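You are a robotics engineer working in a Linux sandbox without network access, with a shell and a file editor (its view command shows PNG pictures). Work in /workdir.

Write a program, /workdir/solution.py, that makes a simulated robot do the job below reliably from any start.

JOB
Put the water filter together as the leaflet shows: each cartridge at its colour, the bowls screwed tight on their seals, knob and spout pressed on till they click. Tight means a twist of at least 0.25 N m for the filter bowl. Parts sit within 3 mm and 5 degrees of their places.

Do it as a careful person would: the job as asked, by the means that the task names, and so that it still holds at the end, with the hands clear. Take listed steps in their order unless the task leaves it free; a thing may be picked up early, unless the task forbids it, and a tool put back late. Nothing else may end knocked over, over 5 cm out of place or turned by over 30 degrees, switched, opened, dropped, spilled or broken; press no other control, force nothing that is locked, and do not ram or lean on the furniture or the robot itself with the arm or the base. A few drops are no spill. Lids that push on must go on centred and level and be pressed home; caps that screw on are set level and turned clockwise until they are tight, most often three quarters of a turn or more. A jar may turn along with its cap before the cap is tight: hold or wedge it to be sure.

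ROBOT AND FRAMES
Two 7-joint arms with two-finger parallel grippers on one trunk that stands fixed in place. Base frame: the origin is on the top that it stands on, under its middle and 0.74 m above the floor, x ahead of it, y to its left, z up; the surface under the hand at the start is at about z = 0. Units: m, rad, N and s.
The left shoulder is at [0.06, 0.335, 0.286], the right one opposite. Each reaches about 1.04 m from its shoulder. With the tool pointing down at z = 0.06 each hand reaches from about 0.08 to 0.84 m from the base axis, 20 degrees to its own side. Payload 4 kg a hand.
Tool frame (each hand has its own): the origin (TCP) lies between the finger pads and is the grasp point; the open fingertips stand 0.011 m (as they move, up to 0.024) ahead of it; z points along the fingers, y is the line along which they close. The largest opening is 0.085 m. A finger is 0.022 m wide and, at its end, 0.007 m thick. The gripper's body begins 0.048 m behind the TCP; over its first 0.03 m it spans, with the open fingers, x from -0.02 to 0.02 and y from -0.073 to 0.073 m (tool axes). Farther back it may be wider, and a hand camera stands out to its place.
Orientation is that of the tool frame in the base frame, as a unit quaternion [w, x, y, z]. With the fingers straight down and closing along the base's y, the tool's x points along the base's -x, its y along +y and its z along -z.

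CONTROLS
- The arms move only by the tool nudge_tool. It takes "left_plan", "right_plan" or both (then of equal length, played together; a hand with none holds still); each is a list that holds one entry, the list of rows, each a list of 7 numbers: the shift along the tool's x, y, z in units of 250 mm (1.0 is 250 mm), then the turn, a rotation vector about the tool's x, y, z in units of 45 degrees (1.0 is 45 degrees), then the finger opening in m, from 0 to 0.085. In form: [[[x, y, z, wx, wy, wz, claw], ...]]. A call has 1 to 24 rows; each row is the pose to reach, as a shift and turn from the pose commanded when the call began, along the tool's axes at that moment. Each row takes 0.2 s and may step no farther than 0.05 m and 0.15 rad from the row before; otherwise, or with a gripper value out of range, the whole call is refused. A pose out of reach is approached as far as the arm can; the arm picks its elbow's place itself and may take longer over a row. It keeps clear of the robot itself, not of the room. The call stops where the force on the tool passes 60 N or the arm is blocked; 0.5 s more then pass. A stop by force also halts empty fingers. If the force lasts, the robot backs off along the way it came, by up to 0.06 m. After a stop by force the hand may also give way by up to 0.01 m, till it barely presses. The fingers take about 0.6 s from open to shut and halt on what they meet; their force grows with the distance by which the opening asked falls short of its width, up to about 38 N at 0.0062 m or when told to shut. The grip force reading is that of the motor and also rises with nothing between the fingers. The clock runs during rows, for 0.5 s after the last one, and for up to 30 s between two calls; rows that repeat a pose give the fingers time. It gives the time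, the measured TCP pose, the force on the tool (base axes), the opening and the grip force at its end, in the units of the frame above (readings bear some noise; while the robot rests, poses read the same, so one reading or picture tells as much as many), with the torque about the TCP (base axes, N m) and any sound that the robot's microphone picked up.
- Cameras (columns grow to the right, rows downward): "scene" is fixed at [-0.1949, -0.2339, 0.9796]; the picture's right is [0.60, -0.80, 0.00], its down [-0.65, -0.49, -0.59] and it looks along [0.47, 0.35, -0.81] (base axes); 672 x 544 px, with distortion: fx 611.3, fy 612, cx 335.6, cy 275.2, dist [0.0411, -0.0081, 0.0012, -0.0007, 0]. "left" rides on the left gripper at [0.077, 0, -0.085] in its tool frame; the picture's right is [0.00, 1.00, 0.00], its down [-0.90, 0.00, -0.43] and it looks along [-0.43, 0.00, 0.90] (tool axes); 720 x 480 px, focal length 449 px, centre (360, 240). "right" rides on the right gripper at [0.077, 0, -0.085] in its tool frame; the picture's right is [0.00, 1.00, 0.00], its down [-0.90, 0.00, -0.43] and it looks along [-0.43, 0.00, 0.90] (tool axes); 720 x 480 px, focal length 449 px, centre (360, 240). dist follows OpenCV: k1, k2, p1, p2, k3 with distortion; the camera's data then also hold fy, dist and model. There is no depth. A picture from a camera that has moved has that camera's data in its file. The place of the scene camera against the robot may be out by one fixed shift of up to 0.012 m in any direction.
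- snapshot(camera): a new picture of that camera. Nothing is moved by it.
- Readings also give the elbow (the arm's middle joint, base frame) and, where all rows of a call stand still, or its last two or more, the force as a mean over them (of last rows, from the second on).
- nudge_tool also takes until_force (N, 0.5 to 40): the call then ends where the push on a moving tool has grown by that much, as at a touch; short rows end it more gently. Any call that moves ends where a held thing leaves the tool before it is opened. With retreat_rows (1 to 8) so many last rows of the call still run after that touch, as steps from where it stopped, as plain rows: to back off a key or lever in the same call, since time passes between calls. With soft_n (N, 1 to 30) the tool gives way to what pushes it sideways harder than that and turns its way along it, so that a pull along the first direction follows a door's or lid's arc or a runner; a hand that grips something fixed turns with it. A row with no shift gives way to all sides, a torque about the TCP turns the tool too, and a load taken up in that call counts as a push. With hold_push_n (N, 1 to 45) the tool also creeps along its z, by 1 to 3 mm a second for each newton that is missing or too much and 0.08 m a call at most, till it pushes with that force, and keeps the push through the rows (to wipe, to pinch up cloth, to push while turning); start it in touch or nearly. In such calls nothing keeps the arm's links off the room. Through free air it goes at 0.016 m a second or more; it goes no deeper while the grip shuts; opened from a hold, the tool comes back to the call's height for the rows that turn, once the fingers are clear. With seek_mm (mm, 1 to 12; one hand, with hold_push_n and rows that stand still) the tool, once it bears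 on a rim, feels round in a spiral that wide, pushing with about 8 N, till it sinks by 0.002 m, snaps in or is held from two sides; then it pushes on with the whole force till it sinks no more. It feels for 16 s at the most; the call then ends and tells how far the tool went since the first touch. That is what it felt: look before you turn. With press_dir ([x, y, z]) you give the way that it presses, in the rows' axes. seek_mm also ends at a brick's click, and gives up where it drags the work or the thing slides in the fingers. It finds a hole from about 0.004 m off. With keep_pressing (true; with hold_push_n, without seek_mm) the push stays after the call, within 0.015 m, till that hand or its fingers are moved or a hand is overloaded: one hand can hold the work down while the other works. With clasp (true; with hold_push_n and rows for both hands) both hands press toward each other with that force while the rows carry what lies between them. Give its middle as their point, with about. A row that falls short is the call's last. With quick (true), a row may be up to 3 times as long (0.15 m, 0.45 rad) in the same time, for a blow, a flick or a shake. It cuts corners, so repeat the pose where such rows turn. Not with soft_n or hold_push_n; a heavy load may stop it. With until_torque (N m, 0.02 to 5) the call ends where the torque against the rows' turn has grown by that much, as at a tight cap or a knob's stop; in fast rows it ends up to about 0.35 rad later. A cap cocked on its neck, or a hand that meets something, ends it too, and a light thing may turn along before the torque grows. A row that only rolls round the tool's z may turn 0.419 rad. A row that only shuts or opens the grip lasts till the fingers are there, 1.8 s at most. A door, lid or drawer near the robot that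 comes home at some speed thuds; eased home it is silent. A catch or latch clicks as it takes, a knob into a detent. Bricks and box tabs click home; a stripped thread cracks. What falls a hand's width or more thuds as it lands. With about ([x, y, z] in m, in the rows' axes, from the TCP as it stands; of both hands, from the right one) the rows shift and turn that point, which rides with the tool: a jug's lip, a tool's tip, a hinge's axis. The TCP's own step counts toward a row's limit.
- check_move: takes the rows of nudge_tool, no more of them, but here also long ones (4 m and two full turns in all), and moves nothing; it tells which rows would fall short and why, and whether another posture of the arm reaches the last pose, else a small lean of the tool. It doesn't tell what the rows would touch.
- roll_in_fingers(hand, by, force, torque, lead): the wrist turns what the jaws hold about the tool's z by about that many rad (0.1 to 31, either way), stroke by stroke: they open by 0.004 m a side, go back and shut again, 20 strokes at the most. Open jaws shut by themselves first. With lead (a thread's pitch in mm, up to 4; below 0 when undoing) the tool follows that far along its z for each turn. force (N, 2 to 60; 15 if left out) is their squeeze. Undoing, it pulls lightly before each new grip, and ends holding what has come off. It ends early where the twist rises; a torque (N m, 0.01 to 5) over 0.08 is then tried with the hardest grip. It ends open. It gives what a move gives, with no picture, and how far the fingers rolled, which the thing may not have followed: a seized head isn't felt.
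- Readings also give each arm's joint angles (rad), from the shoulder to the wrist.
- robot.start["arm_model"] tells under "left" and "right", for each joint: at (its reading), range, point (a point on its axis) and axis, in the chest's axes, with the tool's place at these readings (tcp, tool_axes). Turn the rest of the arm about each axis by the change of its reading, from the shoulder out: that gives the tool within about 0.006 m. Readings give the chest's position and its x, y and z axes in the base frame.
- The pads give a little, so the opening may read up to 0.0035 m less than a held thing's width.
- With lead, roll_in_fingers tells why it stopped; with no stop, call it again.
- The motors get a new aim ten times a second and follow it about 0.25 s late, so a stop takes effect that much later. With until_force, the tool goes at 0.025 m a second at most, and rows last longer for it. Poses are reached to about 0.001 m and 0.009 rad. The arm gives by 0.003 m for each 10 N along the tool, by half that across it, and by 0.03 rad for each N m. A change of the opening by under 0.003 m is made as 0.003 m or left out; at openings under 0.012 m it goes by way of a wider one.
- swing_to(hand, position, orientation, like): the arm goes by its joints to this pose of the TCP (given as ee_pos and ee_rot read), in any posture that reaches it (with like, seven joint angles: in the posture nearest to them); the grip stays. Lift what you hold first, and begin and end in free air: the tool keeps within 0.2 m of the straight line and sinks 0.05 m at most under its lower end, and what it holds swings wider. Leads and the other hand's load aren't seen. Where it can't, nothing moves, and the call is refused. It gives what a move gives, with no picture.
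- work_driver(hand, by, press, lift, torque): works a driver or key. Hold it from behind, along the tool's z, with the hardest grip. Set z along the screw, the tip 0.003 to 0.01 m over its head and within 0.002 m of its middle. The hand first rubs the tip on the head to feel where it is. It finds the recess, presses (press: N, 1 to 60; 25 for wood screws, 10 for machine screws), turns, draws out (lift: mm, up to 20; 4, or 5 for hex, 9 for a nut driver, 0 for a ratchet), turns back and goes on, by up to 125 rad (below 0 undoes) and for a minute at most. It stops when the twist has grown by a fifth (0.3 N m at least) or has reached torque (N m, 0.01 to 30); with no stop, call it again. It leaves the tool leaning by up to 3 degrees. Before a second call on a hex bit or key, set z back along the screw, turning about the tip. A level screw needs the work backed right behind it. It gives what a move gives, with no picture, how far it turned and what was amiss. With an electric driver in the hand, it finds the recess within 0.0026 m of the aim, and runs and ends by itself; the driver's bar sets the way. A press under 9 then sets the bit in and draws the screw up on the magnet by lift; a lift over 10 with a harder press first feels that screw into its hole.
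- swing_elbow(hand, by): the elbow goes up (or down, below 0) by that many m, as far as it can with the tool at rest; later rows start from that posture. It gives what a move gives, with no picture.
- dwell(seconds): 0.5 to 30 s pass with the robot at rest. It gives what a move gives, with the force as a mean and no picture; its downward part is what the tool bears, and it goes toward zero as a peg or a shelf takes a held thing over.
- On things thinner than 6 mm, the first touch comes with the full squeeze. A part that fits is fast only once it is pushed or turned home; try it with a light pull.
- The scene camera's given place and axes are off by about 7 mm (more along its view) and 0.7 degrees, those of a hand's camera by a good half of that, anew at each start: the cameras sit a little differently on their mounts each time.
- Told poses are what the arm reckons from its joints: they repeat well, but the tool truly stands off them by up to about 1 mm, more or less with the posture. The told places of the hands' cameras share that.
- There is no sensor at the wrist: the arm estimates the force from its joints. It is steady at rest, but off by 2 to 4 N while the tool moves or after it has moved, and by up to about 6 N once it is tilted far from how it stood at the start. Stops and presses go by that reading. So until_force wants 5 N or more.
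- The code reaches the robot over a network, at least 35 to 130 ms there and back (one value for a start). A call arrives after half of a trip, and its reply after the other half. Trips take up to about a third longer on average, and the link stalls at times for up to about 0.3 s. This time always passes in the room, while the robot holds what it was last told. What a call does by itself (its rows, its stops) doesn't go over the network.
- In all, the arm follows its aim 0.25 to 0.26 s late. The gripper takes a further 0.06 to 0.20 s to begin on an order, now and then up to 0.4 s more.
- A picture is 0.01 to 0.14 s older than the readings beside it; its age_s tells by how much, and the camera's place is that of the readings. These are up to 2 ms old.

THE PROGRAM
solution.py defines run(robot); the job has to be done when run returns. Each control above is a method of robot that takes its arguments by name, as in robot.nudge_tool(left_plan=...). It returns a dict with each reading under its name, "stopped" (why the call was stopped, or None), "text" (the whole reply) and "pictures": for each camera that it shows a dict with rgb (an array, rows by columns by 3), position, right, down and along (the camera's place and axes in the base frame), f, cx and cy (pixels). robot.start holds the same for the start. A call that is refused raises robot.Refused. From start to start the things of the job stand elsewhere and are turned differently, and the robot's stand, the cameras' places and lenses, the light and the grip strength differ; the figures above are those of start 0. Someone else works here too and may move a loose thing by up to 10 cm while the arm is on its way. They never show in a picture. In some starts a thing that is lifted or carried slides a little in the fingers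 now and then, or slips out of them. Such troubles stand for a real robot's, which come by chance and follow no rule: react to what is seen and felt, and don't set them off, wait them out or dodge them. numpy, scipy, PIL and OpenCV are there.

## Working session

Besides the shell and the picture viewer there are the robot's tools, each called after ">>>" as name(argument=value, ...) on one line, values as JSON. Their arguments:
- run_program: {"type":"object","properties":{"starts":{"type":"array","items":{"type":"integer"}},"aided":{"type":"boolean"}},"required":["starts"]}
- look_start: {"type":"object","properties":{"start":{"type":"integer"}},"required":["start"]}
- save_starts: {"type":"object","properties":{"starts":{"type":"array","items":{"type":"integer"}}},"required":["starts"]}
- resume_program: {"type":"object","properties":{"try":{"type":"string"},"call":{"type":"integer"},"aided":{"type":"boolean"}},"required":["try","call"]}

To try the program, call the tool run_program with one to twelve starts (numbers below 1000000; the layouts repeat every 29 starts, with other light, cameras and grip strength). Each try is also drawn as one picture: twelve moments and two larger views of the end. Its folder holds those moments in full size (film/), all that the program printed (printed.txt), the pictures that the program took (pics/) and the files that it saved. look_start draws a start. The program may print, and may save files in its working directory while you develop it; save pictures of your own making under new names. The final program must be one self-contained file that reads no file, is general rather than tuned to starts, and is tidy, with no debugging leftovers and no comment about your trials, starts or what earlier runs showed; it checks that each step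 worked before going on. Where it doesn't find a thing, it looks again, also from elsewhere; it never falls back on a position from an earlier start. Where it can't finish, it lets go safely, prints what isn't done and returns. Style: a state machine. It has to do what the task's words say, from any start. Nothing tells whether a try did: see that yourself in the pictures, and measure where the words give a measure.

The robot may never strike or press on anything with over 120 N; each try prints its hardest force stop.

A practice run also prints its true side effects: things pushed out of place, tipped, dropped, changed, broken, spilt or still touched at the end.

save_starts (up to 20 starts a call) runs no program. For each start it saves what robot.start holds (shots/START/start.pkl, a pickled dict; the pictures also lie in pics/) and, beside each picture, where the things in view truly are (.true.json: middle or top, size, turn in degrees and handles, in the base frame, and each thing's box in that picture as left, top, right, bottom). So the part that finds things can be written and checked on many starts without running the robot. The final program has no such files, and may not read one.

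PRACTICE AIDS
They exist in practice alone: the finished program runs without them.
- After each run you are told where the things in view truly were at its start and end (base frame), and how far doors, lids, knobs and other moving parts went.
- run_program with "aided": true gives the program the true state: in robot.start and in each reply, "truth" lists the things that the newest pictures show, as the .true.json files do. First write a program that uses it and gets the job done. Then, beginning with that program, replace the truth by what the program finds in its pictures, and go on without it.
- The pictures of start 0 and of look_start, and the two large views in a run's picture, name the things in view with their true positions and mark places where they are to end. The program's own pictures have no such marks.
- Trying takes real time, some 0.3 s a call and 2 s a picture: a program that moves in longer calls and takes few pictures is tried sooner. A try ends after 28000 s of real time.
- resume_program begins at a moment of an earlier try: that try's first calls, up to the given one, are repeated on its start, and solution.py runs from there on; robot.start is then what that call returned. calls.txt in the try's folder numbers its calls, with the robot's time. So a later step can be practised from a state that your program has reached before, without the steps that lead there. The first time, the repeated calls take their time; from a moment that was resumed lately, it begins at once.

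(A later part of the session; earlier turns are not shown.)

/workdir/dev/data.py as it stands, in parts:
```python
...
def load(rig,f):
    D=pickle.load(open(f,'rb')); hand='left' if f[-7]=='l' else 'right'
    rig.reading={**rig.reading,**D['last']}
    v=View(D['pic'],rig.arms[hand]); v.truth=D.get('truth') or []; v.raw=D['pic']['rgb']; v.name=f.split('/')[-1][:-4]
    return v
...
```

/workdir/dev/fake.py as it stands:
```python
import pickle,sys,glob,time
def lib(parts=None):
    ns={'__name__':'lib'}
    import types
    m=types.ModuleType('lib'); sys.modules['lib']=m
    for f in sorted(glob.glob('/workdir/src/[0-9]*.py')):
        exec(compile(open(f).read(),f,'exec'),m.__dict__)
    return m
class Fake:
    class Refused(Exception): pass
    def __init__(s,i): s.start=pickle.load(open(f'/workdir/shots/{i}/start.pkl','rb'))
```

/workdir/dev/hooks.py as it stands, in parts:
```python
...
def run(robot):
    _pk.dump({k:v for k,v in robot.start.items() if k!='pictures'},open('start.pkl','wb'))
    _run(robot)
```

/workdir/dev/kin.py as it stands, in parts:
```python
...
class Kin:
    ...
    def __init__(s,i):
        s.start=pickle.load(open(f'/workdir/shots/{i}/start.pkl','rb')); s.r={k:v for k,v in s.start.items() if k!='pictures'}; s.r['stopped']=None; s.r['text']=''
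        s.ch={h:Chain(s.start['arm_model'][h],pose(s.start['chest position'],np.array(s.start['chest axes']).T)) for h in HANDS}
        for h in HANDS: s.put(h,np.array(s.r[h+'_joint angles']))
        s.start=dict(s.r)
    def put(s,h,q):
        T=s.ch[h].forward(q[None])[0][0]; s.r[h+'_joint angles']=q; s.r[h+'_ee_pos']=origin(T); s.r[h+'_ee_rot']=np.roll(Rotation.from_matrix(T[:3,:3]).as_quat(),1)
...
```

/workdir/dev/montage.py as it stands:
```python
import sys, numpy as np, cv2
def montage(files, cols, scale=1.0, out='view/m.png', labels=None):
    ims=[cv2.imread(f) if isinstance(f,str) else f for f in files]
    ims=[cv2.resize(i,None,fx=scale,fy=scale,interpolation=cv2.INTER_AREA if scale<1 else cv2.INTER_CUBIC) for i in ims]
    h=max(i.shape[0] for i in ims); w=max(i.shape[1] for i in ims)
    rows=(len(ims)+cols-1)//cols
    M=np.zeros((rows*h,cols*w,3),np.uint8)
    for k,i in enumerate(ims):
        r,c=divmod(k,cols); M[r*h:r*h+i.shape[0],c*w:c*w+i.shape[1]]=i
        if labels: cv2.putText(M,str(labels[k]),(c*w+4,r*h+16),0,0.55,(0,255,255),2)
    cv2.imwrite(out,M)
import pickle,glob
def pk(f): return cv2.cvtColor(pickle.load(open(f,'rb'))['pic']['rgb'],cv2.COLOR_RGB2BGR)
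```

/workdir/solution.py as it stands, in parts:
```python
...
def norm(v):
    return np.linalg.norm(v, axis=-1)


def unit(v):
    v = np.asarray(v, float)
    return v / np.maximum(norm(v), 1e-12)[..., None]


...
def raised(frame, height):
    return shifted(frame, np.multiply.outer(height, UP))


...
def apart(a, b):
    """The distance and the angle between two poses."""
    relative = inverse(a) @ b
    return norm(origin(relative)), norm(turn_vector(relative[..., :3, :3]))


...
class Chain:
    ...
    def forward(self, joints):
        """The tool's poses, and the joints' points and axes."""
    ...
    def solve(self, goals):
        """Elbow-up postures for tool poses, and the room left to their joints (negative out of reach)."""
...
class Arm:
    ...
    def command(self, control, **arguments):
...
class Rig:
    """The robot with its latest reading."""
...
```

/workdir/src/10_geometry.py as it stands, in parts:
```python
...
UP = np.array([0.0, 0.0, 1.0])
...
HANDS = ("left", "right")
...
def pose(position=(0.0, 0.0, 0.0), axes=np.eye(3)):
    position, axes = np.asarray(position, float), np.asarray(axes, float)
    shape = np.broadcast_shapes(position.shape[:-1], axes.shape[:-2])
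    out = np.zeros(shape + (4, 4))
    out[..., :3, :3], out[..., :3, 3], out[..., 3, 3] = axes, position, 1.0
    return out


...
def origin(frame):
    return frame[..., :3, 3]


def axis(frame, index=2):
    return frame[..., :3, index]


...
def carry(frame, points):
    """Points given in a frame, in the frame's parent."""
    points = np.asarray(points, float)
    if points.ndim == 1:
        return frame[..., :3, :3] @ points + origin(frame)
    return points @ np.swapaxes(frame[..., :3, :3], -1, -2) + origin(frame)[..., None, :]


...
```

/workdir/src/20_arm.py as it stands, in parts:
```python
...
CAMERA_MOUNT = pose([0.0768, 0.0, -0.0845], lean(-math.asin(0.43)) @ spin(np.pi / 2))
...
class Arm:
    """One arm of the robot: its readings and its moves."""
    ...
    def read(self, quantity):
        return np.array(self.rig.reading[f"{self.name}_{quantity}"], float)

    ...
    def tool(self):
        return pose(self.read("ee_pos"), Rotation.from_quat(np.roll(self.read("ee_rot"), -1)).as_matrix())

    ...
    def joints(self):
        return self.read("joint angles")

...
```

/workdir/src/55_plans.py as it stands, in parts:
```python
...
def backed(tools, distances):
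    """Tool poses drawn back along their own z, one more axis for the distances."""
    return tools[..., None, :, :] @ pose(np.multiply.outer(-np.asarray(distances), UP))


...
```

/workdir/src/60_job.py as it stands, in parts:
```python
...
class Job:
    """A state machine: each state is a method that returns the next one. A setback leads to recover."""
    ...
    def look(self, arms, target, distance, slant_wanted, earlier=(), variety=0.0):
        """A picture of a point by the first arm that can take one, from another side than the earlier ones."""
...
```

```bash
cd /workdir && python - <<'E'
import re
p='src/55_plans.py'; s=open(p).read()
s=s.replace('''    """Tool poses drawn back along their own z, one more axis for the distances."""
    return tools[..., None, :, :] @ pose(np.multiply.outer(-np.asarray(distances), UP))
''','''    """Tool poses drawn back along their own z; a list of distances adds an axis."""
    steps = pose(np.multiply.outer(-np.asarray(distances), UP))
    return (tools[..., None, :, :] if np.ndim(distances) else tools) @ steps
''')
open(p,'w').write(s)
E
cat > dev/p1.py <<'E'
from kin import *
import cProfile,pstats
M=pickle.load(open('/workdir/runs/026_start117/meta.pkl','rb')); x=M[-1]
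k=Kin(117%29); j=Job(k)
j.scene.head=x['heads']['left']; j.scene.leaflet=x['leaflet']
class FV:
    def __init__(s,arm): s.arm=arm; s.camera=arm.tool@CAMERA_MOUNT
Arm.snapshot=lambda s:FV(s)
for h in HANDS: k.put(h,np.array(M[2]['last'][h+'_joint angles']))
j.rig.reading=dict(k.r)
_t=Arm.travel
def tr(s,g,sol,detour=True):
    t=time.time(); r=_t(s,g,sol,detour); print('  travel',s.name,r,round(time.time()-t,2),origin(g).round(2),axis(g).round(2),s.joints.round(2)); return r
Arm.travel=tr
def f():
  for arm in sorted(j.arms,key=lambda arm:abs(arm.tool[1,3])):
    views=[]
    for xx,tilt in ((0.04, 0.1), (0.13, 0.35), (-0.04, 0.35), (0.1, 0.35), (0.0, 0.35)):
        t=time.time(); views.append(j.look([arm],carry(j.scene.head,[xx,0,.05]),.29,tilt,views,variety=3.)); print(arm.name,round(time.time()-t,2))
cProfile.run('f()','/tmp/prof'); pstats.Stats('/tmp/prof').sort_stats('cumtime').print_stats(18)
E
cd dev && python p1.py 2>&1 | cut -c1-170 | tail -80
```

```text
  travel right True 0.1 [0.48 0.03 0.31] [-0.18  0.38 -0.91] [-2.15 -0.86 -1.8   1.15 -1.23  1.9   0.13]
right 0.18
  travel right False 6.43 [ 0.11 -0.65  0.48] [ 0.  0. -1.] [-2.15 -0.86 -1.8   1.15 -1.23  1.9   0.13]
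  travel right False 6.5 [ 0.3  -0.54  0.52] [ 0.  0. -1.] [-2.15 -0.86 -1.8   1.15 -1.23  1.9   0.13]
  travel right False 6.89 [ 0.36 -0.33  0.6 ] [ 0.  0. -1.] [-2.15 -0.86 -1.8   1.15 -1.23  1.9   0.13]
  travel right False 6.77 [ 0.35 -0.24  0.6 ] [ 0.  0. -1.] [-2.15 -0.86 -1.8   1.15 -1.23  1.9   0.13]
  travel left True 0.1 [0.38 0.11 0.34] [ 0.16 -0.11 -0.98] [ 0.19  0.06 -0.43  1.71  0.02  1.18  0.01]
left 26.8
  travel right False 4.14 [ 0.11 -0.65  0.48] [ 0.  0. -1.] [-2.15 -0.86 -1.8   1.15 -1.23  1.9   0.13]
  travel right False 4.29 [ 0.3  -0.54  0.52] [ 0.  0. -1.] [-2.15 -0.86 -1.8   1.15 -1.23  1.9   0.13]
  travel right False 4.44 [ 0.36 -0.33  0.6 ] [ 0.  0. -1.] [-2.15 -0.86 -1.8   1.15 -1.23  1.9   0.13]
  travel right False 4.07 [ 0.35 -0.24  0.6 ] [ 0.  0. -1.] [-2.15 -0.86 -1.8   1.15 -1.23  1.9   0.13]
  travel left False 0.46 [ 0.32 -0.    0.33] [ 0.23 -0.09 -0.97] [ 0.19  0.06 -0.43  1.71  0.02  1.18  0.01]
  travel right False 4.16 [ 0.11 -0.65  0.48] [ 0.  0. -1.] [-2.15 -0.86 -1.8   1.15 -1.23  1.9   0.13]
  travel right False 4.26 [ 0.3  -0.54  0.52] [ 0.  0. -1.] [-2.15 -0.86 -1.8   1.15 -1.23  1.9   0.13]
  travel right False 4.43 [ 0.36 -0.33  0.6 ] [ 0.  0. -1.] [-2.15 -0.86 -1.8   1.15 -1.23  1.9   0.13]
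  travel right False 4.05 [ 0.35 -0.24  0.6 ] [ 0.  0. -1.] [-2.15 -0.86 -1.8   1.15 -1.23  1.9   0.13]
  travel left False 0.82 [ 0.38 -0.04  0.34] [ 0.02  0.05 -1.  ] [ 0.19  0.06 -0.43  1.71  0.02  1.18  0.01]
  travel right False 4.16 [ 0.11 -0.65  0.48] [ 0.  0. -1.] [-2.15 -0.86 -1.8   1.15 -1.23  1.9   0.13]
  travel right False 4.15 [ 0.3  -0.54  0.52] [ 0.  0. -1.] [-2.15 -0.86 -1.8   1.15 -1.23  1.9   0.13]
  travel right False 4.51 [ 0.36 -0.33  0.6 ] [ 0.  0. -1.] [-2.15 -0.86 -1.8   1.15 -1.23  1.9   0.13]
  travel right False 3.93 [ 0.35 -0.24  0.6 ] [ 0.  0. -1.] [-2.15 -0.86 -1.8   1.15 -1.23  1.9   0.13]
  travel left False 0.62 [ 0.35 -0.02  0.34] [ 0.04  0.03 -1.  ] [ 0.19  0.06 -0.43  1.71  0.02  1.18  0.01]
  travel right False 4.08 [ 0.11 -0.65  0.48] [ 0.  0. -1.] [-2.15 -0.86 -1.8   1.15 -1.23  1.9   0.13]
  travel right False 4.1 [ 0.3  -0.54  0.52] [ 0.  0. -1.] [-2.15 -0.86 -1.8   1.15 -1.23  1.9   0.13]
  travel right False 4.53 [ 0.36 -0.33  0.6 ] [ 0.  0. -1.] [-2.15 -0.86 -1.8   1.15 -1.23  1.9   0.13]
  travel right False 4.1 [ 0.35 -0.24  0.6 ] [ 0.  0. -1.] [-2.15 -0.86 -1.8   1.15 -1.23  1.9   0.13]
  travel left True 0.1 [0.33 0.04 0.33] [ 0.14 -0.21 -0.97] [ 0.21  0.05 -0.59  1.77 -0.02  1.09  1.6 ]
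left 69.51
  travel right False 4.98 [ 0.11 -0.65  0.48] [ 0.  0. -1.] [-2.15 -0.86 -1.8   1.15 -1.23  1.9   0.13]
  travel right False 4.81 [ 0.3  -0.54  0.52] [ 0.  0. -1.] [-2.15 -0.86 -1.8   1.15 -1.23  1.9   0.13]
  travel right False 4.9 [ 0.36 -0.33  0.6 ] [ 0.  0. -1.] [-2.15 -0.86 -1.8   1.15 -1.23  1.9   0.13]
  travel right False 4.87 [ 0.35 -0.24  0.6 ] [ 0.  0. -1.] [-2.15 -0.86 -1.8   1.15 -1.23  1.9   0.13]
  travel left False 0.86 [0.44 0.21 0.34] [-0.04 -0.03 -1.  ] [ 0.21  0.05 -0.59  1.77 -0.02  1.09  1.6 ]
  travel right False 5.17 [ 0.11 -0.65  0.48] [ 0.  0. -1.] [-2.15 -0.86 -1.8   1.15 -1.23  1.9   0.13]
  travel right False 5.14 [ 0.3  -0.54  0.52] [ 0.  0. -1.] [-2.15 -0.86 -1.8   1.15 -1.23  1.9   0.13]
  travel right False 5.25 [ 0.36 -0.33  0.6 ] [ 0.  0. -1.] [-2.15 -0.86 -1.8   1.15 -1.23  1.9   0.13]
  travel right False 5.2 [ 0.35 -0.24  0.6 ] [ 0.  0. -1.] [-2.15 -0.86 -1.8   1.15 -1.23  1.9   0.13]
  travel left True 0.11 [0.38 0.25 0.33] [ 0.15 -0.19 -0.97] [-0.19 -0.07 -0.23  1.87 -0.22  1.18 -0.48]
left 41.43
  travel right False 6.87 [ 0.11 -0.65  0.48] [ 0.  0. -1.] [-2.15 -0.86 -1.8   1.15 -1.23  1.9   0.13]
  travel right False 6.72 [ 0.3  -0.54  0.52] [ 0.  0. -1.] [-2.15 -0.86 -1.8   1.15 -1.23  1.9   0.13]
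  travel right False 6.83 [ 0.36 -0.33  0.6 ] [ 0.  0. -1.] [-2.15 -0.86 -1.8   1.15 -1.23  1.9   0.13]
  travel right False 6.77 [ 0.35 -0.24  0.6 ] [ 0.  0. -1.] [-2.15 -0.86 -1.8   1.15 -1.23  1.9   0.13]
  travel left True 0.15 [0.38 0.09 0.34] [ 0.02 -0.05 -1.  ] [ 0.25  0.21 -0.46  1.55  0.06  1.36 -2.6 ]
left 27.46
  travel right False 4.52 [ 0.11 -0.65  0.48] [ 0.  0. -1.] [-2.15 -0.86 -1.8   1.15 -1.23  1.9   0.13]
  travel right False 4.44 [ 0.3  -0.54  0.52] [ 0.  0. -1.] [-2.15 -0.86 -1.8   1.15 -1.23  1.9   0.13]
  travel right False 4.81 [ 0.36 -0.33  0.6 ] [ 0.  0. -1.] [-2.15 -0.86 -1.8   1.15 -1.23  1.9   0.13]
  travel right False 4.48 [ 0.35 -0.24  0.6 ] [ 0.  0. -1.] [-2.15 -0.86 -1.8   1.15 -1.23  1.9   0.13]
  travel left True 0.12 [0.39 0.28 0.31] [-0.08 -0.42 -0.91] [-0.33  0.16 -0.13  1.78 -0.39  1.39 -2.3 ]
left 18.5
Mon Dec 28 22:49:31 2026    /tmp/prof

         123790089 function calls (123789209 primitive calls) in 197.940 seconds

   Ordered by: cumulative time
   List reduced from 306 to 18 due to restriction <18>

   ncalls  tottime  percall  cumtime  percall filename:lineno(function)
        1    0.000    0.000  197.940  197.940 {built-in method builtins.exec}
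        1    0.000    0.000  197.940  197.940 <string>:1(<module>)
        1    0.000    0.000  197.940  197.940 /workdir/dev/p1.py:15(f)
       10    0.002    0.000  197.939   19.794 /workdir/src/60_job.py:55(look)
    54/53    0.002    0.000  196.944    3.716 /workdir/dev/p1.py:12(tr)
    54/53    0.002    0.000  196.917    3.715 /workdir/src/20_arm.py:303(travel)
      767    0.276    0.000  195.876    0.255 /workdir/src/20_arm.py:253(routes)
       16    0.001    0.000  179.921   11.245 /workdir/src/60_job.py:42(park)
       44    0.009    0.000  175.399    3.986 /workdir/src/20_arm.py:282(detours)
     3075    0.925    0.000  132.309    0.043 /workdir/src/20_arm.py:82(follow)
   411569   13.717    0.000  131.613    0.000 /workdir/src/20_arm.py:55(step)
      181    0.001    0.000   92.162    0.509 {built-in method builtins.next}
     7914   13.594    0.002   60.179    0.008 /workdir/src/10_geometry.py:159(clearance)
   413066   10.985    0.000   45.293    0.000 /workdir/src/10_geometry.py:40(turn_vector)
     4290    0.059    0.000   45.032    0.010 /workdir/src/20_arm.py:238(hand_gap)
   150349    9.072    0.000   41.722    0.000 /workdir/src/10_geometry.py:151(distance)
   415540   33.113    0.000   38.649    0.000 /workdir/src/20_arm.py:42(forward)
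  2844898   34.395    0.000   34.395    0.000 {method 'reduce' of 'numpy.ufunc' objects}
```

```bash
cd /workdir/dev && python - <<'E'
from data import *
for d in ('026_start116','026_start117'):
    M=pickle.load(open('/workdir/runs/%s/meta.pkl'%d,'rb'))
    for x in M: print(x['state'][:5],x['hand'][0],np.round(x['last']['clock']),np.round(x['last']['left_joint angles'],2),np.round(x['last']['right_joint angles'],2))
s=pickle.load(open('/workdir/runs/026_start117/start.pkl','rb'))
print(s['arm_model']['left'])
E
grep -l swing /workdir/runs/*/calls.txt | head
```

```text
surve l 6.0 [-2.38  0.37 -2.74  1.5   0.31  1.66 -0.28] [ 0.84  0.35  0.05  1.34 -0.02  1.45  2.35]
surve r 12.0 [-2.37  0.37 -2.74  1.5   0.31  1.66 -0.28] [ 0.42 -0.35  0.18  1.51  0.18  1.64 -0.18]
surve l 16.0 [-1.7   0.08 -2.66  1.45  0.24  1.45 -0.97] [ 0.41 -0.35  0.17  1.51  0.18  1.64 -0.19]
calib l 22.0 [-1.87 -0.08 -2.31  1.7   0.12  1.29 -1.1 ] [-0.21  0.03  1.28  1.29 -0.03  1.84  0.07]
calib l 26.0 [-1.8  -0.14 -2.62  1.66  0.16  1.23  0.28] [-0.21  0.03  1.28  1.29 -0.03  1.84  0.07]
calib l 32.0 [-2.1  -0.1  -1.88  1.72 -0.15  1.38 -1.65] [-0.21  0.03  1.28  1.29 -0.03  1.84  0.07]
calib l 39.0 [-1.41  0.31 -2.09  1.92  0.21  1.14  1.67] [-0.21  0.03  1.27  1.29 -0.03  1.84  0.07]
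calib l 44.0 [-0.67  0.58 -0.69  1.31 -0.04  1.58  0.12] [-0.21  0.03  1.27  1.29 -0.03  1.84  0.07]
calib r 54.0 [-1.47  0.03 -0.06  1.27 -0.    1.83  0.01] [ 1.14  0.44  0.39  1.26 -0.31  1.2   0.19]
calib r 58.0 [-1.47  0.03 -0.06  1.27 -0.    1.83  0.01] [ 1.38  0.28  0.73  1.54 -0.26  1.16 -1.12]
calib r 64.0 [-1.47  0.03 -0.06  1.27 -0.    1.83  0.01] [ 1.2   0.63  0.1   0.91 -0.03  1.36  1.27]
calib r 67.0 [-1.47  0.03 -0.06  1.27 -0.    1.83  0.01] [ 0.98  0.19 -0.18  1.67  0.22  1.02  2.53]
calib r 69.0 [-1.47  0.03 -0.06  1.27 -0.    1.83  0.01] [ 0.92  0.53 -0.04  1.09 -0.14  1.32  2.08]
exami l 113.0 [-0.95  0.51 -0.79  2.05  0.13  1.11  1.6 ] [-0.26  0.04  1.24  1.28 -0.05  1.84  0.09]
exami l 115.0 [-1.51  0.79 -0.66  2.06 -0.04  1.1   1.91] [-0.26  0.04  1.24  1.28 -0.05  1.84  0.09]
surve r 6.0 [ 0.32  0.19 -0.42  1.47  0.08  1.5   2.41] [-1.11 -0.44 -0.46  1.5  -0.37  1.72  0.56]
surve l 13.0 [-0.24 -0.34 -0.13  1.5  -0.04  1.62  0.1 ] [-1.11 -0.44 -0.46  1.5  -0.36  1.72  0.56]
surve r 16.0 [-0.24 -0.34 -0.13  1.51 -0.04  1.62  0.1 ] [-1.13 -0.68 -0.86  1.45 -0.74  1.76 -0.  ]
calib r 29.0 [-0.83  0.03  0.6   1.28 -0.02  1.84  0.03] [-1.57 -0.61 -1.63  1.49 -0.9   1.48  0.84]
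calib r 32.0 [-0.83  0.03  0.6   1.28 -0.02  1.84  0.03] [-1.05 -0.13 -1.28  1.95 -0.61  1.09  2.27]
calib r 36.0 [-0.83  0.03  0.6   1.28 -0.01  1.84  0.03] [-1.76 -0.79 -2.15  0.78 -0.61  1.76  2.41]
calib r 48.0 [-0.83  0.03  0.6   1.28 -0.02  1.84  0.03] [-1.79 -0.67 -1.35  1.83 -1.06  1.65  0.01]
calib r 50.0 [-0.83  0.03  0.6   1.28 -0.02  1.84  0.03] [-2.17 -0.82 -1.89  1.14 -1.16  1.86  0.1 ]
calib l 77.0 [ 0.22  0.06 -0.39  1.71  0.02  1.18  0.  ] [-2.17 -0.82 -1.88  1.15 -1.17  1.85  0.11]
calib l 111.0 [ 0.25  0.05 -0.54  1.76 -0.03  1.09  1.61] [-2.17 -0.82 -1.88  1.15 -1.17  1.85  0.11]
calib l 147.0 [-0.13 -0.07 -0.17  1.87 -0.22  1.18 -0.48] [-2.17 -0.82 -1.88  1.15 -1.17  1.85  0.11]
calib l 171.0 [ 0.38  0.19 -0.29  1.56  0.03  1.35 -2.56] [-2.17 -0.82 -1.88  1.15 -1.17  1.85  0.11]
calib l 189.0 [-0.16  0.15  0.07  1.79 -0.42  1.4  -2.26] [-2.17 -0.82 -1.88  1.15 -1.17  1.85  0.11]
exami l 221.0 [ 0.11  0.42  0.04  2.   -0.29  1.12 -2.67] [-2.17 -0.82 -1.88  1.15 -1.17  1.85  0.11]
exami l 256.0 [-0.09  0.39 -0.6   2.02  0.08  1.06 -0.56] [-2.17 -0.82 -1.88  1.15 -1.17  1.85  0.11]
{'at': [0.31817, 0.19111, -0.41678, 1.46765, 0.07522, 1.49994, 2.40925], 'range': [[-3.05433, 3.05433], [-2.19911, 2.19911], [-3.05433, 3.05433], [0.03491, 2.53073], [-3.05433, 3.05433], [-2.04204, 2.04204], [-3.05433, 3.05433]], 'point': [[0.06, 0.33, -0.1283], [0.0617, 0.3351, 0.0], [0.1016, 0.3287, 0.2066], [0.1353, 0.3114, 0.4136], [0.2855, 0.1675, 0.3992], [0.3638, 0.0966, 0.3916], [0.3634, 0.0963, 0.2242]], 'axis': [[0.0, 0.0, -1.0], [0.3129, 0.9498, 0.0], [0.1803, -0.0594, 0.9818], [0.6636, 0.7441, -0.0769], [0.7408, -0.668, -0.0716], [0.6696, 0.7428, -0.0019], [-0.0018, -0.0009, -1.0]], 'slides': [False, False, False, False, False, False, False], 'tcp': [0.3632, 0.0962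, 0.0821], 'tool_axes': [[-1.0, 0.0013, 0.0018], [0.0013, 1.0, -0.0009], [-0.0018, -0.0009, -1.0]]}
/workdir/runs/005_start0/calls.txt
```

```bash
cd /workdir && grep -n swing runs/005_start0/calls.txt; grep -n -i -B1 -A3 swing runs/005_start0/solution.py | head -40; cat runs/005_start0/printed.txt | cut -c1-250 | head -20
```

```text
2:2 6.1 s swing_to
66-    R=Rz(D(-90))@DOWN
67:    g.rep(h,g.take(robot.swing_to(hand=h,position=[0.3,0.3,0.3],orientation=qR(R),like=[0.2,0,0,1.9,0,1.2,-1.5])),'swing'); print(g.last['left_joint angles'])
68-    g.move(h,[0.31,0.42,0.06],R)
69-    for w in (0.085,0.058,0.034,0.0):
70-        g.rep(h,g.grip(h,w),'grip')
   6.1 swing [0.2998, 0.2997, 0.2996] [0.0, 0.708, 0.706, -0.001] F [-1.8, 2.2, 0.5] T [-0.27, -0.22, 0.02] w 0.0851 0.0 q7 -1.698  []
[0.19, -0.14, 0.061, 2.012, 0.007, 1.271, -1.698]
   8.6 grip [0.3097, 0.4205, 0.0602] [-0.001, 0.706, 0.708, 0.002] F [0.2, 2.4, -0.6] T [-0.33, 0.06, -0.04] w 0.0851 0.0 q7 -1.042  []
  14.3 touch [0.3106, 0.4206, 0.0108] [-0.001, 0.706, 0.708, 0.001] F [-1.3, 2.9, 1.0] T [-0.4, -0.27, 0.1] w 0.0851 0.8 q7 -0.997 STOP ["stopped in row 14 (left hand): the force on the tool changed by as much as was asked; the commanded pose now lie
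  15.1 up1 [0.3106, 0.4202, 0.0117] [-0.001, 0.706, 0.708, 0.0] F [-1.6, 2.7, -0.6] T [-0.43, -0.26, 0.1] w 0.0851 0.0 q7 -0.998  []
  15.8 up1 [0.3105, 0.4205, 0.013] [-0.001, 0.709, 0.705, 0.0] F [-1.2, 2.7, -1.0] T [-0.4, -0.18, 0.08] w 0.0851 0.1 q7 -0.993  []
  17.7 grip [0.3101, 0.4196, 0.0401] [0.003, 0.706, 0.708, -0.001] F [-1.7, 0.5, -2.2] T [0.0, -0.2, -0.06] w 0.0584 0.0 q7 -0.998  []
  20.8 touch [0.3102, 0.4201, 0.0194] [-0.001, 0.706, 0.708, 0.001] F [-1.8, 1.2, 1.0] T [-0.06, -0.21, 0.04] w 0.0584 0.3 q7 -0.993 STOP ["stopped in row 8 (left hand): the force on the tool changed by as much as was asked; the commanded pose now li
  21.5 up1 [0.31, 0.4202, 0.0204] [-0.001, 0.709, 0.705, 0.001] F [-1.8, 0.5, -0.2] T [0.03, -0.21, -0.02] w 0.0584 0.1 q7 -0.99  []
  22.3 up1 [0.3098, 0.4201, 0.0208] [-0.001, 0.706, 0.708, 0.0] F [-2.2, 0.7, -0.5] T [-0.02, -0.26, -0.03] w 0.0584 0.0 q7 -0.993  []
  24.0 grip [0.3102, 0.4204, 0.0406] [0.003, 0.708, 0.706, -0.004] F [-0.7, 3.0, -0.5] T [-0.42, -0.08, -0.07] w 0.0343 0.0 q7 -0.984  []
  28.2 touch [0.3101, 0.4198, 0.0233] [-0.001, 0.708, 0.706, 0.0] F [-2.0, 0.5, 0.4] T [-0.02, -0.31, 0.05] w 0.0343 0.0 q7 -0.984 STOP ["stopped in row 7 (left hand): the force on the tool changed by as much as was asked; the commanded pose now lies
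  29.0 up1 [0.3101, 0.42, 0.0243] [-0.001, 0.705, 0.709, 0.001] F [-1.7, 0.5, -0.3] T [-0.08, -0.28, 0.05] w 0.0343 0.0 q7 -0.99  []
  29.7 up1 [0.3102, 0.4203, 0.0254] [0.004, 0.708, 0.706, 0.0] F [-1.4, 0.6, -1.2] T [-0.07, -0.26, 0.07] w 0.0343 0.1 q7 -0.976  []
  31.6 grip [0.3105, 0.4197, 0.0401] [0.0, 0.708, 0.706, 0.001] F [-1.0, 1.6, -0.7] T [-0.23, -0.16, -0.03] w 0.0 27.4 q7 -0.995  []
  35.8 touch [0.3101, 0.42, 0.0238] [0.0, 0.708, 0.706, 0.0] F [0.7, 0.6, -0.2] T [-0.03, 0.07, -0.04] w 0.0 27.8 q7 -0.979 STOP ["stopped in row 7 (left hand): the force on the tool changed by as much as was asked; the commanded pose now lies on the
  36.6 up1 [0.3103, 0.4198, 0.0251] [0.0, 0.705, 0.709, 0.0] F [1.2, 0.3, -1.0] T [0.01, 0.12, -0.1] w 0.0 27.3 q7 -0.984  []
  37.3 up1 [0.3102, 0.42, 0.0262] [0.0, 0.708, 0.706, 0.0] F [1.7, 0.8, -0.7] T [-0.06, 0.21, -0.1] w 0.0 27.4 q7 -0.979  []
  47.1 down [0.2569, 0.3374, 0.1006] [-0.002, 0.707, 0.707, -0.002] F [-2.3, 1.5, 0.8] T [-0.16, -0.25, -0.04] w 0.0728 0.0 q7 -2.709  ['left hand out of reach, approached as far as the arm can: row 1 (row 1: joint 4 at its end (1 is at the shoulder)
  48.1 grip [0.2569, 0.3374, 0.1006] [-0.002, 0.707, 0.707, -0.002] F [-2.2, 1.5, 0.8] T [-0.17, -0.24, -0.04] w 0.0616 0.0 q7 -2.709  []
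```

View /workdir/runs/026_start117/film.png

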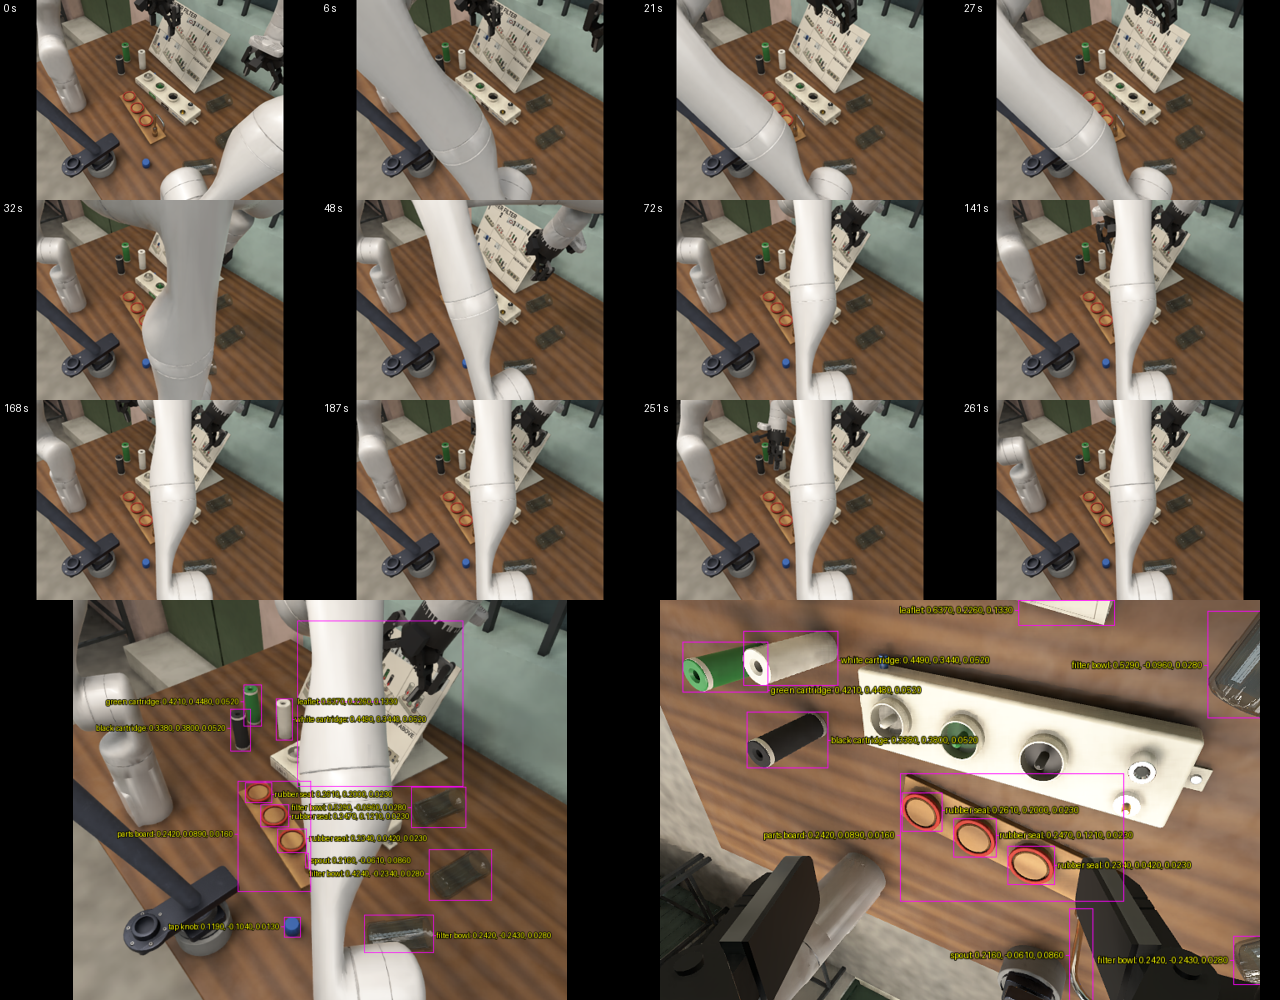

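```bash
cd /workdir && cat > dev/x_swing.py <<'E'

def run(robot):
    rig=Rig(robot); a=rig.arms['left']; ch=a.chain
    def sw(q,label):
        q=np.array(q,float); q0=a.joints; t0=rig.reading['clock']
        Q=q0+np.linspace(0,1,41)[:,None]*(q-q0); T=ch.forward(Q)[0]; P=origin(T); d=unit(P[-1]-P[0]); s=np.clip((P-P[0])@d,0,norm(P[-1]-P[0]))
        dev=norm(P-P[0]-s[:,None]*d).max(); sink=min(P[0,2],P[-1,2])-P[:,2].min()
        try:
            r=a.command('swing_to',hand='left',position=P[-1].tolist(),orientation=np.roll(Rotation.from_matrix(T[-1,:3,:3]).as_quat(),1).tolist(),like=q.tolist())
            out='t %.1f dq %s err %.4f %.3f %s'%(rig.reading['clock']-t0,(a.joints-q).round(2),*apart(a.tool,T[-1]),r['stopped'])
            if label=='norm': print(r['text'][:600])
        except Setback as e: out=str(e)[:300]
        print(label,'maxdq %.2f len %.2f dev %.3f sink %.3f zmin %.2f'%(np.abs(q-q0).max(),norm(np.diff(P,axis=0)).sum(),dev,sink,P[:,2].min()),out)
    print(a.joints)
    sw(ch.solve(raised(a.tool,0.08)[None])[0][0],'norm')
    b=[0,0.1,0,1.3,0,1.74,0]
    sw(b,'home')
    sw(np.add(b,[0.1,0,0,0,0,0,0]),'small')
    sw(np.add(b,[0.1,0,0,0,0,0,2.8]),'roll')
    sw(np.add(b,[0.1,0,0,0,0,0,-2.8]),'longroll')
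    sw(np.add(b,[0.1,0,0,0,0,0,2.8]),'longroll')
    sw(np.add(b,[0.5,0,0,0,0,0,0]),'x')
    sw(np.add(b,[-1.5,0,0,0,0,0,0]),'j1 2.0')
    sw(np.add(b,[0.6,0,0,0,0,0,0]),'j1 2.1')
    sw(np.add(b,[-1.9,0,0,0,0,0,0]),'j1 2.5')
    sw(np.add(b,[0,0,0,0,0,0,0]),'home')
    sw(np.add(b,[0,0,0,0,0,-.7,0]),'tilt')
    sw(np.add(b,[0,0,0,0,0,.25,0]),'tilt')
    sw(np.add(b,[0,0,0,0,0.8,0,0]),'side')
    sw(np.add(b,[0,0,0,0,-0.8,0,0]),'side through low')
    sw(np.add(b,[-1,0,1,0,0,0,0]),'drift')
    sw(np.add(b,[0,0,0,0,0,0,0]),'undrift')
E
cat src/[0-9]*.py dev/x_swing.py > solution.py
```

```text
(no output)
```

>>> run_program(starts=[116], aided=true)

```text
start 116: the program ran to its end; ended at 111 s after 17 calls; force stops 0; side effects: none; picture: runs/027_start116/film.png
truly, at the start (base frame, m): rubber seal middle [0.244, 0.319, 0.023], turned -87.0 degrees; white cartridge middle [0.452, 0.507, 0.052], turned -85.0 degrees; rubber seal middle [0.248, 0.24, 0.023], turned -87.0 degrees; green cartridge middle [0.326, 0.573, 0.052], turned 80.0 degrees; rubber seal middle [0.252, 0.16, 0.023], turned -87.0 degrees; black cartridge middle [0.177, 0.42, 0.052], turned -42.0 degrees; filter bowl middle [0.193, -0.097, 0.028], turned -83.0 degrees; filter bowl middle [0.413, -0.061, 0.028], turned 94.0 degrees; filter bowl middle [0.447, -0.258, 0.028], turned 146.0 degrees; spout middle [0.257, 0.055, 0.086], turned 3.0 degrees; tap knob middle [0.12, 0.05, 0.013], turned 103.0 degrees; leaflet middle [0.627, 0.27, 0.133], turned -97.0 degrees; parts board middle [0.249, 0.208, 0.016], turned -87.0 degrees
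truly, at the end (base frame, m): rubber seal middle [0.244, 0.319, 0.023], turned -87.0 degrees; white cartridge middle [0.452, 0.507, 0.052], turned -85.0 degrees; rubber seal middle [0.248, 0.24, 0.023], turned -87.0 degrees; green cartridge middle [0.326, 0.573, 0.052], turned 80.0 degrees; rubber seal middle [0.252, 0.16, 0.023], turned -87.0 degrees; black cartridge middle [0.177, 0.42, 0.052], turned -42.0 degrees; filter bowl middle [0.193, -0.097, 0.028], turned -83.0 degrees; filter bowl middle [0.413, -0.061, 0.028], turned 94.0 degrees; filter bowl middle [0.447, -0.258, 0.028], turned 146.0 degrees; spout middle [0.257, 0.055, 0.086], turned 3.0 degrees; tap knob middle [0.12, 0.05, 0.013], turned 103.0 degrees; parts board middle [0.249, 0.208, 0.016], turned -87.0 degrees; leaflet middle [0.627, 0.27, 0.133], turned -97.0 degrees
3329]
right_ee_rot: [0.0, 0.0, 1.0, 0.0]
right_contact_force: [0.2, 0.2, 0.1]
right_torque: [0.0, -0.01, 0.01]
right_grip_width: 0.0852
right_finger_force: 0.1
right_joint angles: [0.841, 0.353, 0.054, 1.34, -0.019, 1.45, 2.354]
right_elbow: [0.161, -0.225
norm maxdq 1.45 len 0.10 dev 0.011 sink 0.010 zmin 0.31 t 3.5 dq [-0.3   0.02 -0.37 -0.01  0.06  0.   -0.06] err 0.0001 0.004 None
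home maxdq 3.06 len 0.06 dev 0.001 sink 0.000 zmin 0.40 t 9.6 dq [-0.06 -0.   -0.07  0.    0.01 -0.   -0.01] err 0.0002 0.006 None
small maxdq 0.16 len 0.04 dev 0.000 sink 0.000 zmin 0.45 t 1.0 dq [ 0.01 -0.    0.    0.    0.   -0.   -0.  ] err 0.0004 0.005 None
roll maxdq 2.80 len 0.00 dev 0.000 sink 0.000 zmin 0.45 t 8.8 dq [-0.07  0.   -0.09 -0.01  0.01  0.   -0.01] err 0.0003 0.004 None
longroll maxdq 5.59 len 0.00 dev 0.000 sink 0.000 zmin 0.45 t 16.8 dq [ 0.04 -0.    0.04  0.   -0.    0.    0.01] err 0.0006 0.005 None
longroll maxdq 5.59 len 0.00 dev 0.000 sink 0.000 zmin 0.45 t 16.8 dq [-0.09  0.   -0.1  -0.    0.   -0.   -0.01] err 0.0008 0.006 None
x maxdq 2.79 len 0.14 dev 0.007 sink 0.000 zmin 0.45 t 8.8 dq [-0.1   0.01 -0.12 -0.01  0.02  0.   -0.02] err 0.0007 0.005 None
j1 2.0 maxdq 1.90 len 0.70 dev 0.162 sink 0.000 zmin 0.45 t 5.6 dq [ 0.12 -0.01  0.13  0.01 -0.01 -0.    0.02] err 0.0002 0.006 None
j1 2.1 maxdq 1.98 len 0.74 dev 0.177 sink 0.000 zmin 0.45 t 5.9 dq [-0.03 -0.   -0.03  0.    0.    0.   -0.  ] err 0.0004 0.004 None
j1 2.5 maxdq 2.47 len 0.88 dev 0.241 sink 0.000 zmin 0.45 t 7.0 dq [ 0.05 -0.01  0.06  0.01 -0.01 -0.    0.01] err 0.0005 0.007 None
home maxdq 1.85 len 0.67 dev 0.148 sink 0.000 zmin 0.45 t 5.5 dq [-0.08  0.   -0.09 -0.    0.01 -0.   -0.01] err 0.0004 0.006 None
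tilt maxdq 0.70 len 0.22 dev 0.019 sink 0.000 zmin 0.45 t 2.8 dq [-0.08  0.   -0.08 -0.    0.01  0.   -0.  ] err 0.0007 0.003 None
tilt maxdq 0.95 len 0.29 dev 0.034 sink 0.010 zmin 0.45 t 3.5 dq [-0.07  0.   -0.08 -0.    0.01  0.   -0.01] err 0.0005 0.003 None
side maxdq 0.79 len 0.25 dev 0.026 sink 0.001 zmin 0.46 t 3.0 dq [-0.03  0.   -0.03 -0.01  0.    0.01  0.  ] err 0.0006 0.006 None
side through low maxdq 1.60 len 0.49 dev 0.092 sink 0.091 zmin 0.45 t 5.4 dq [ 0.03 -0.01  0.04  0.   -0.    0.    0.  ] err 0.0003 0.004 None
drift maxdq 1.03 len 0.95 dev 0.260 sink 0.004 zmin 0.46 t 3.8 dq [-0.  0.  0. -0. -0.  0.  0.] err 0.0006 0.003 None
undrift maxdq 1.00 len 0.69 dev 0.156 sink 0.000 zmin 0.45 t 3.3 dq [ 0.07 -0.01  0.08  0.01 -0.   -0.    0.01] err 0.0006 0.005 None
```

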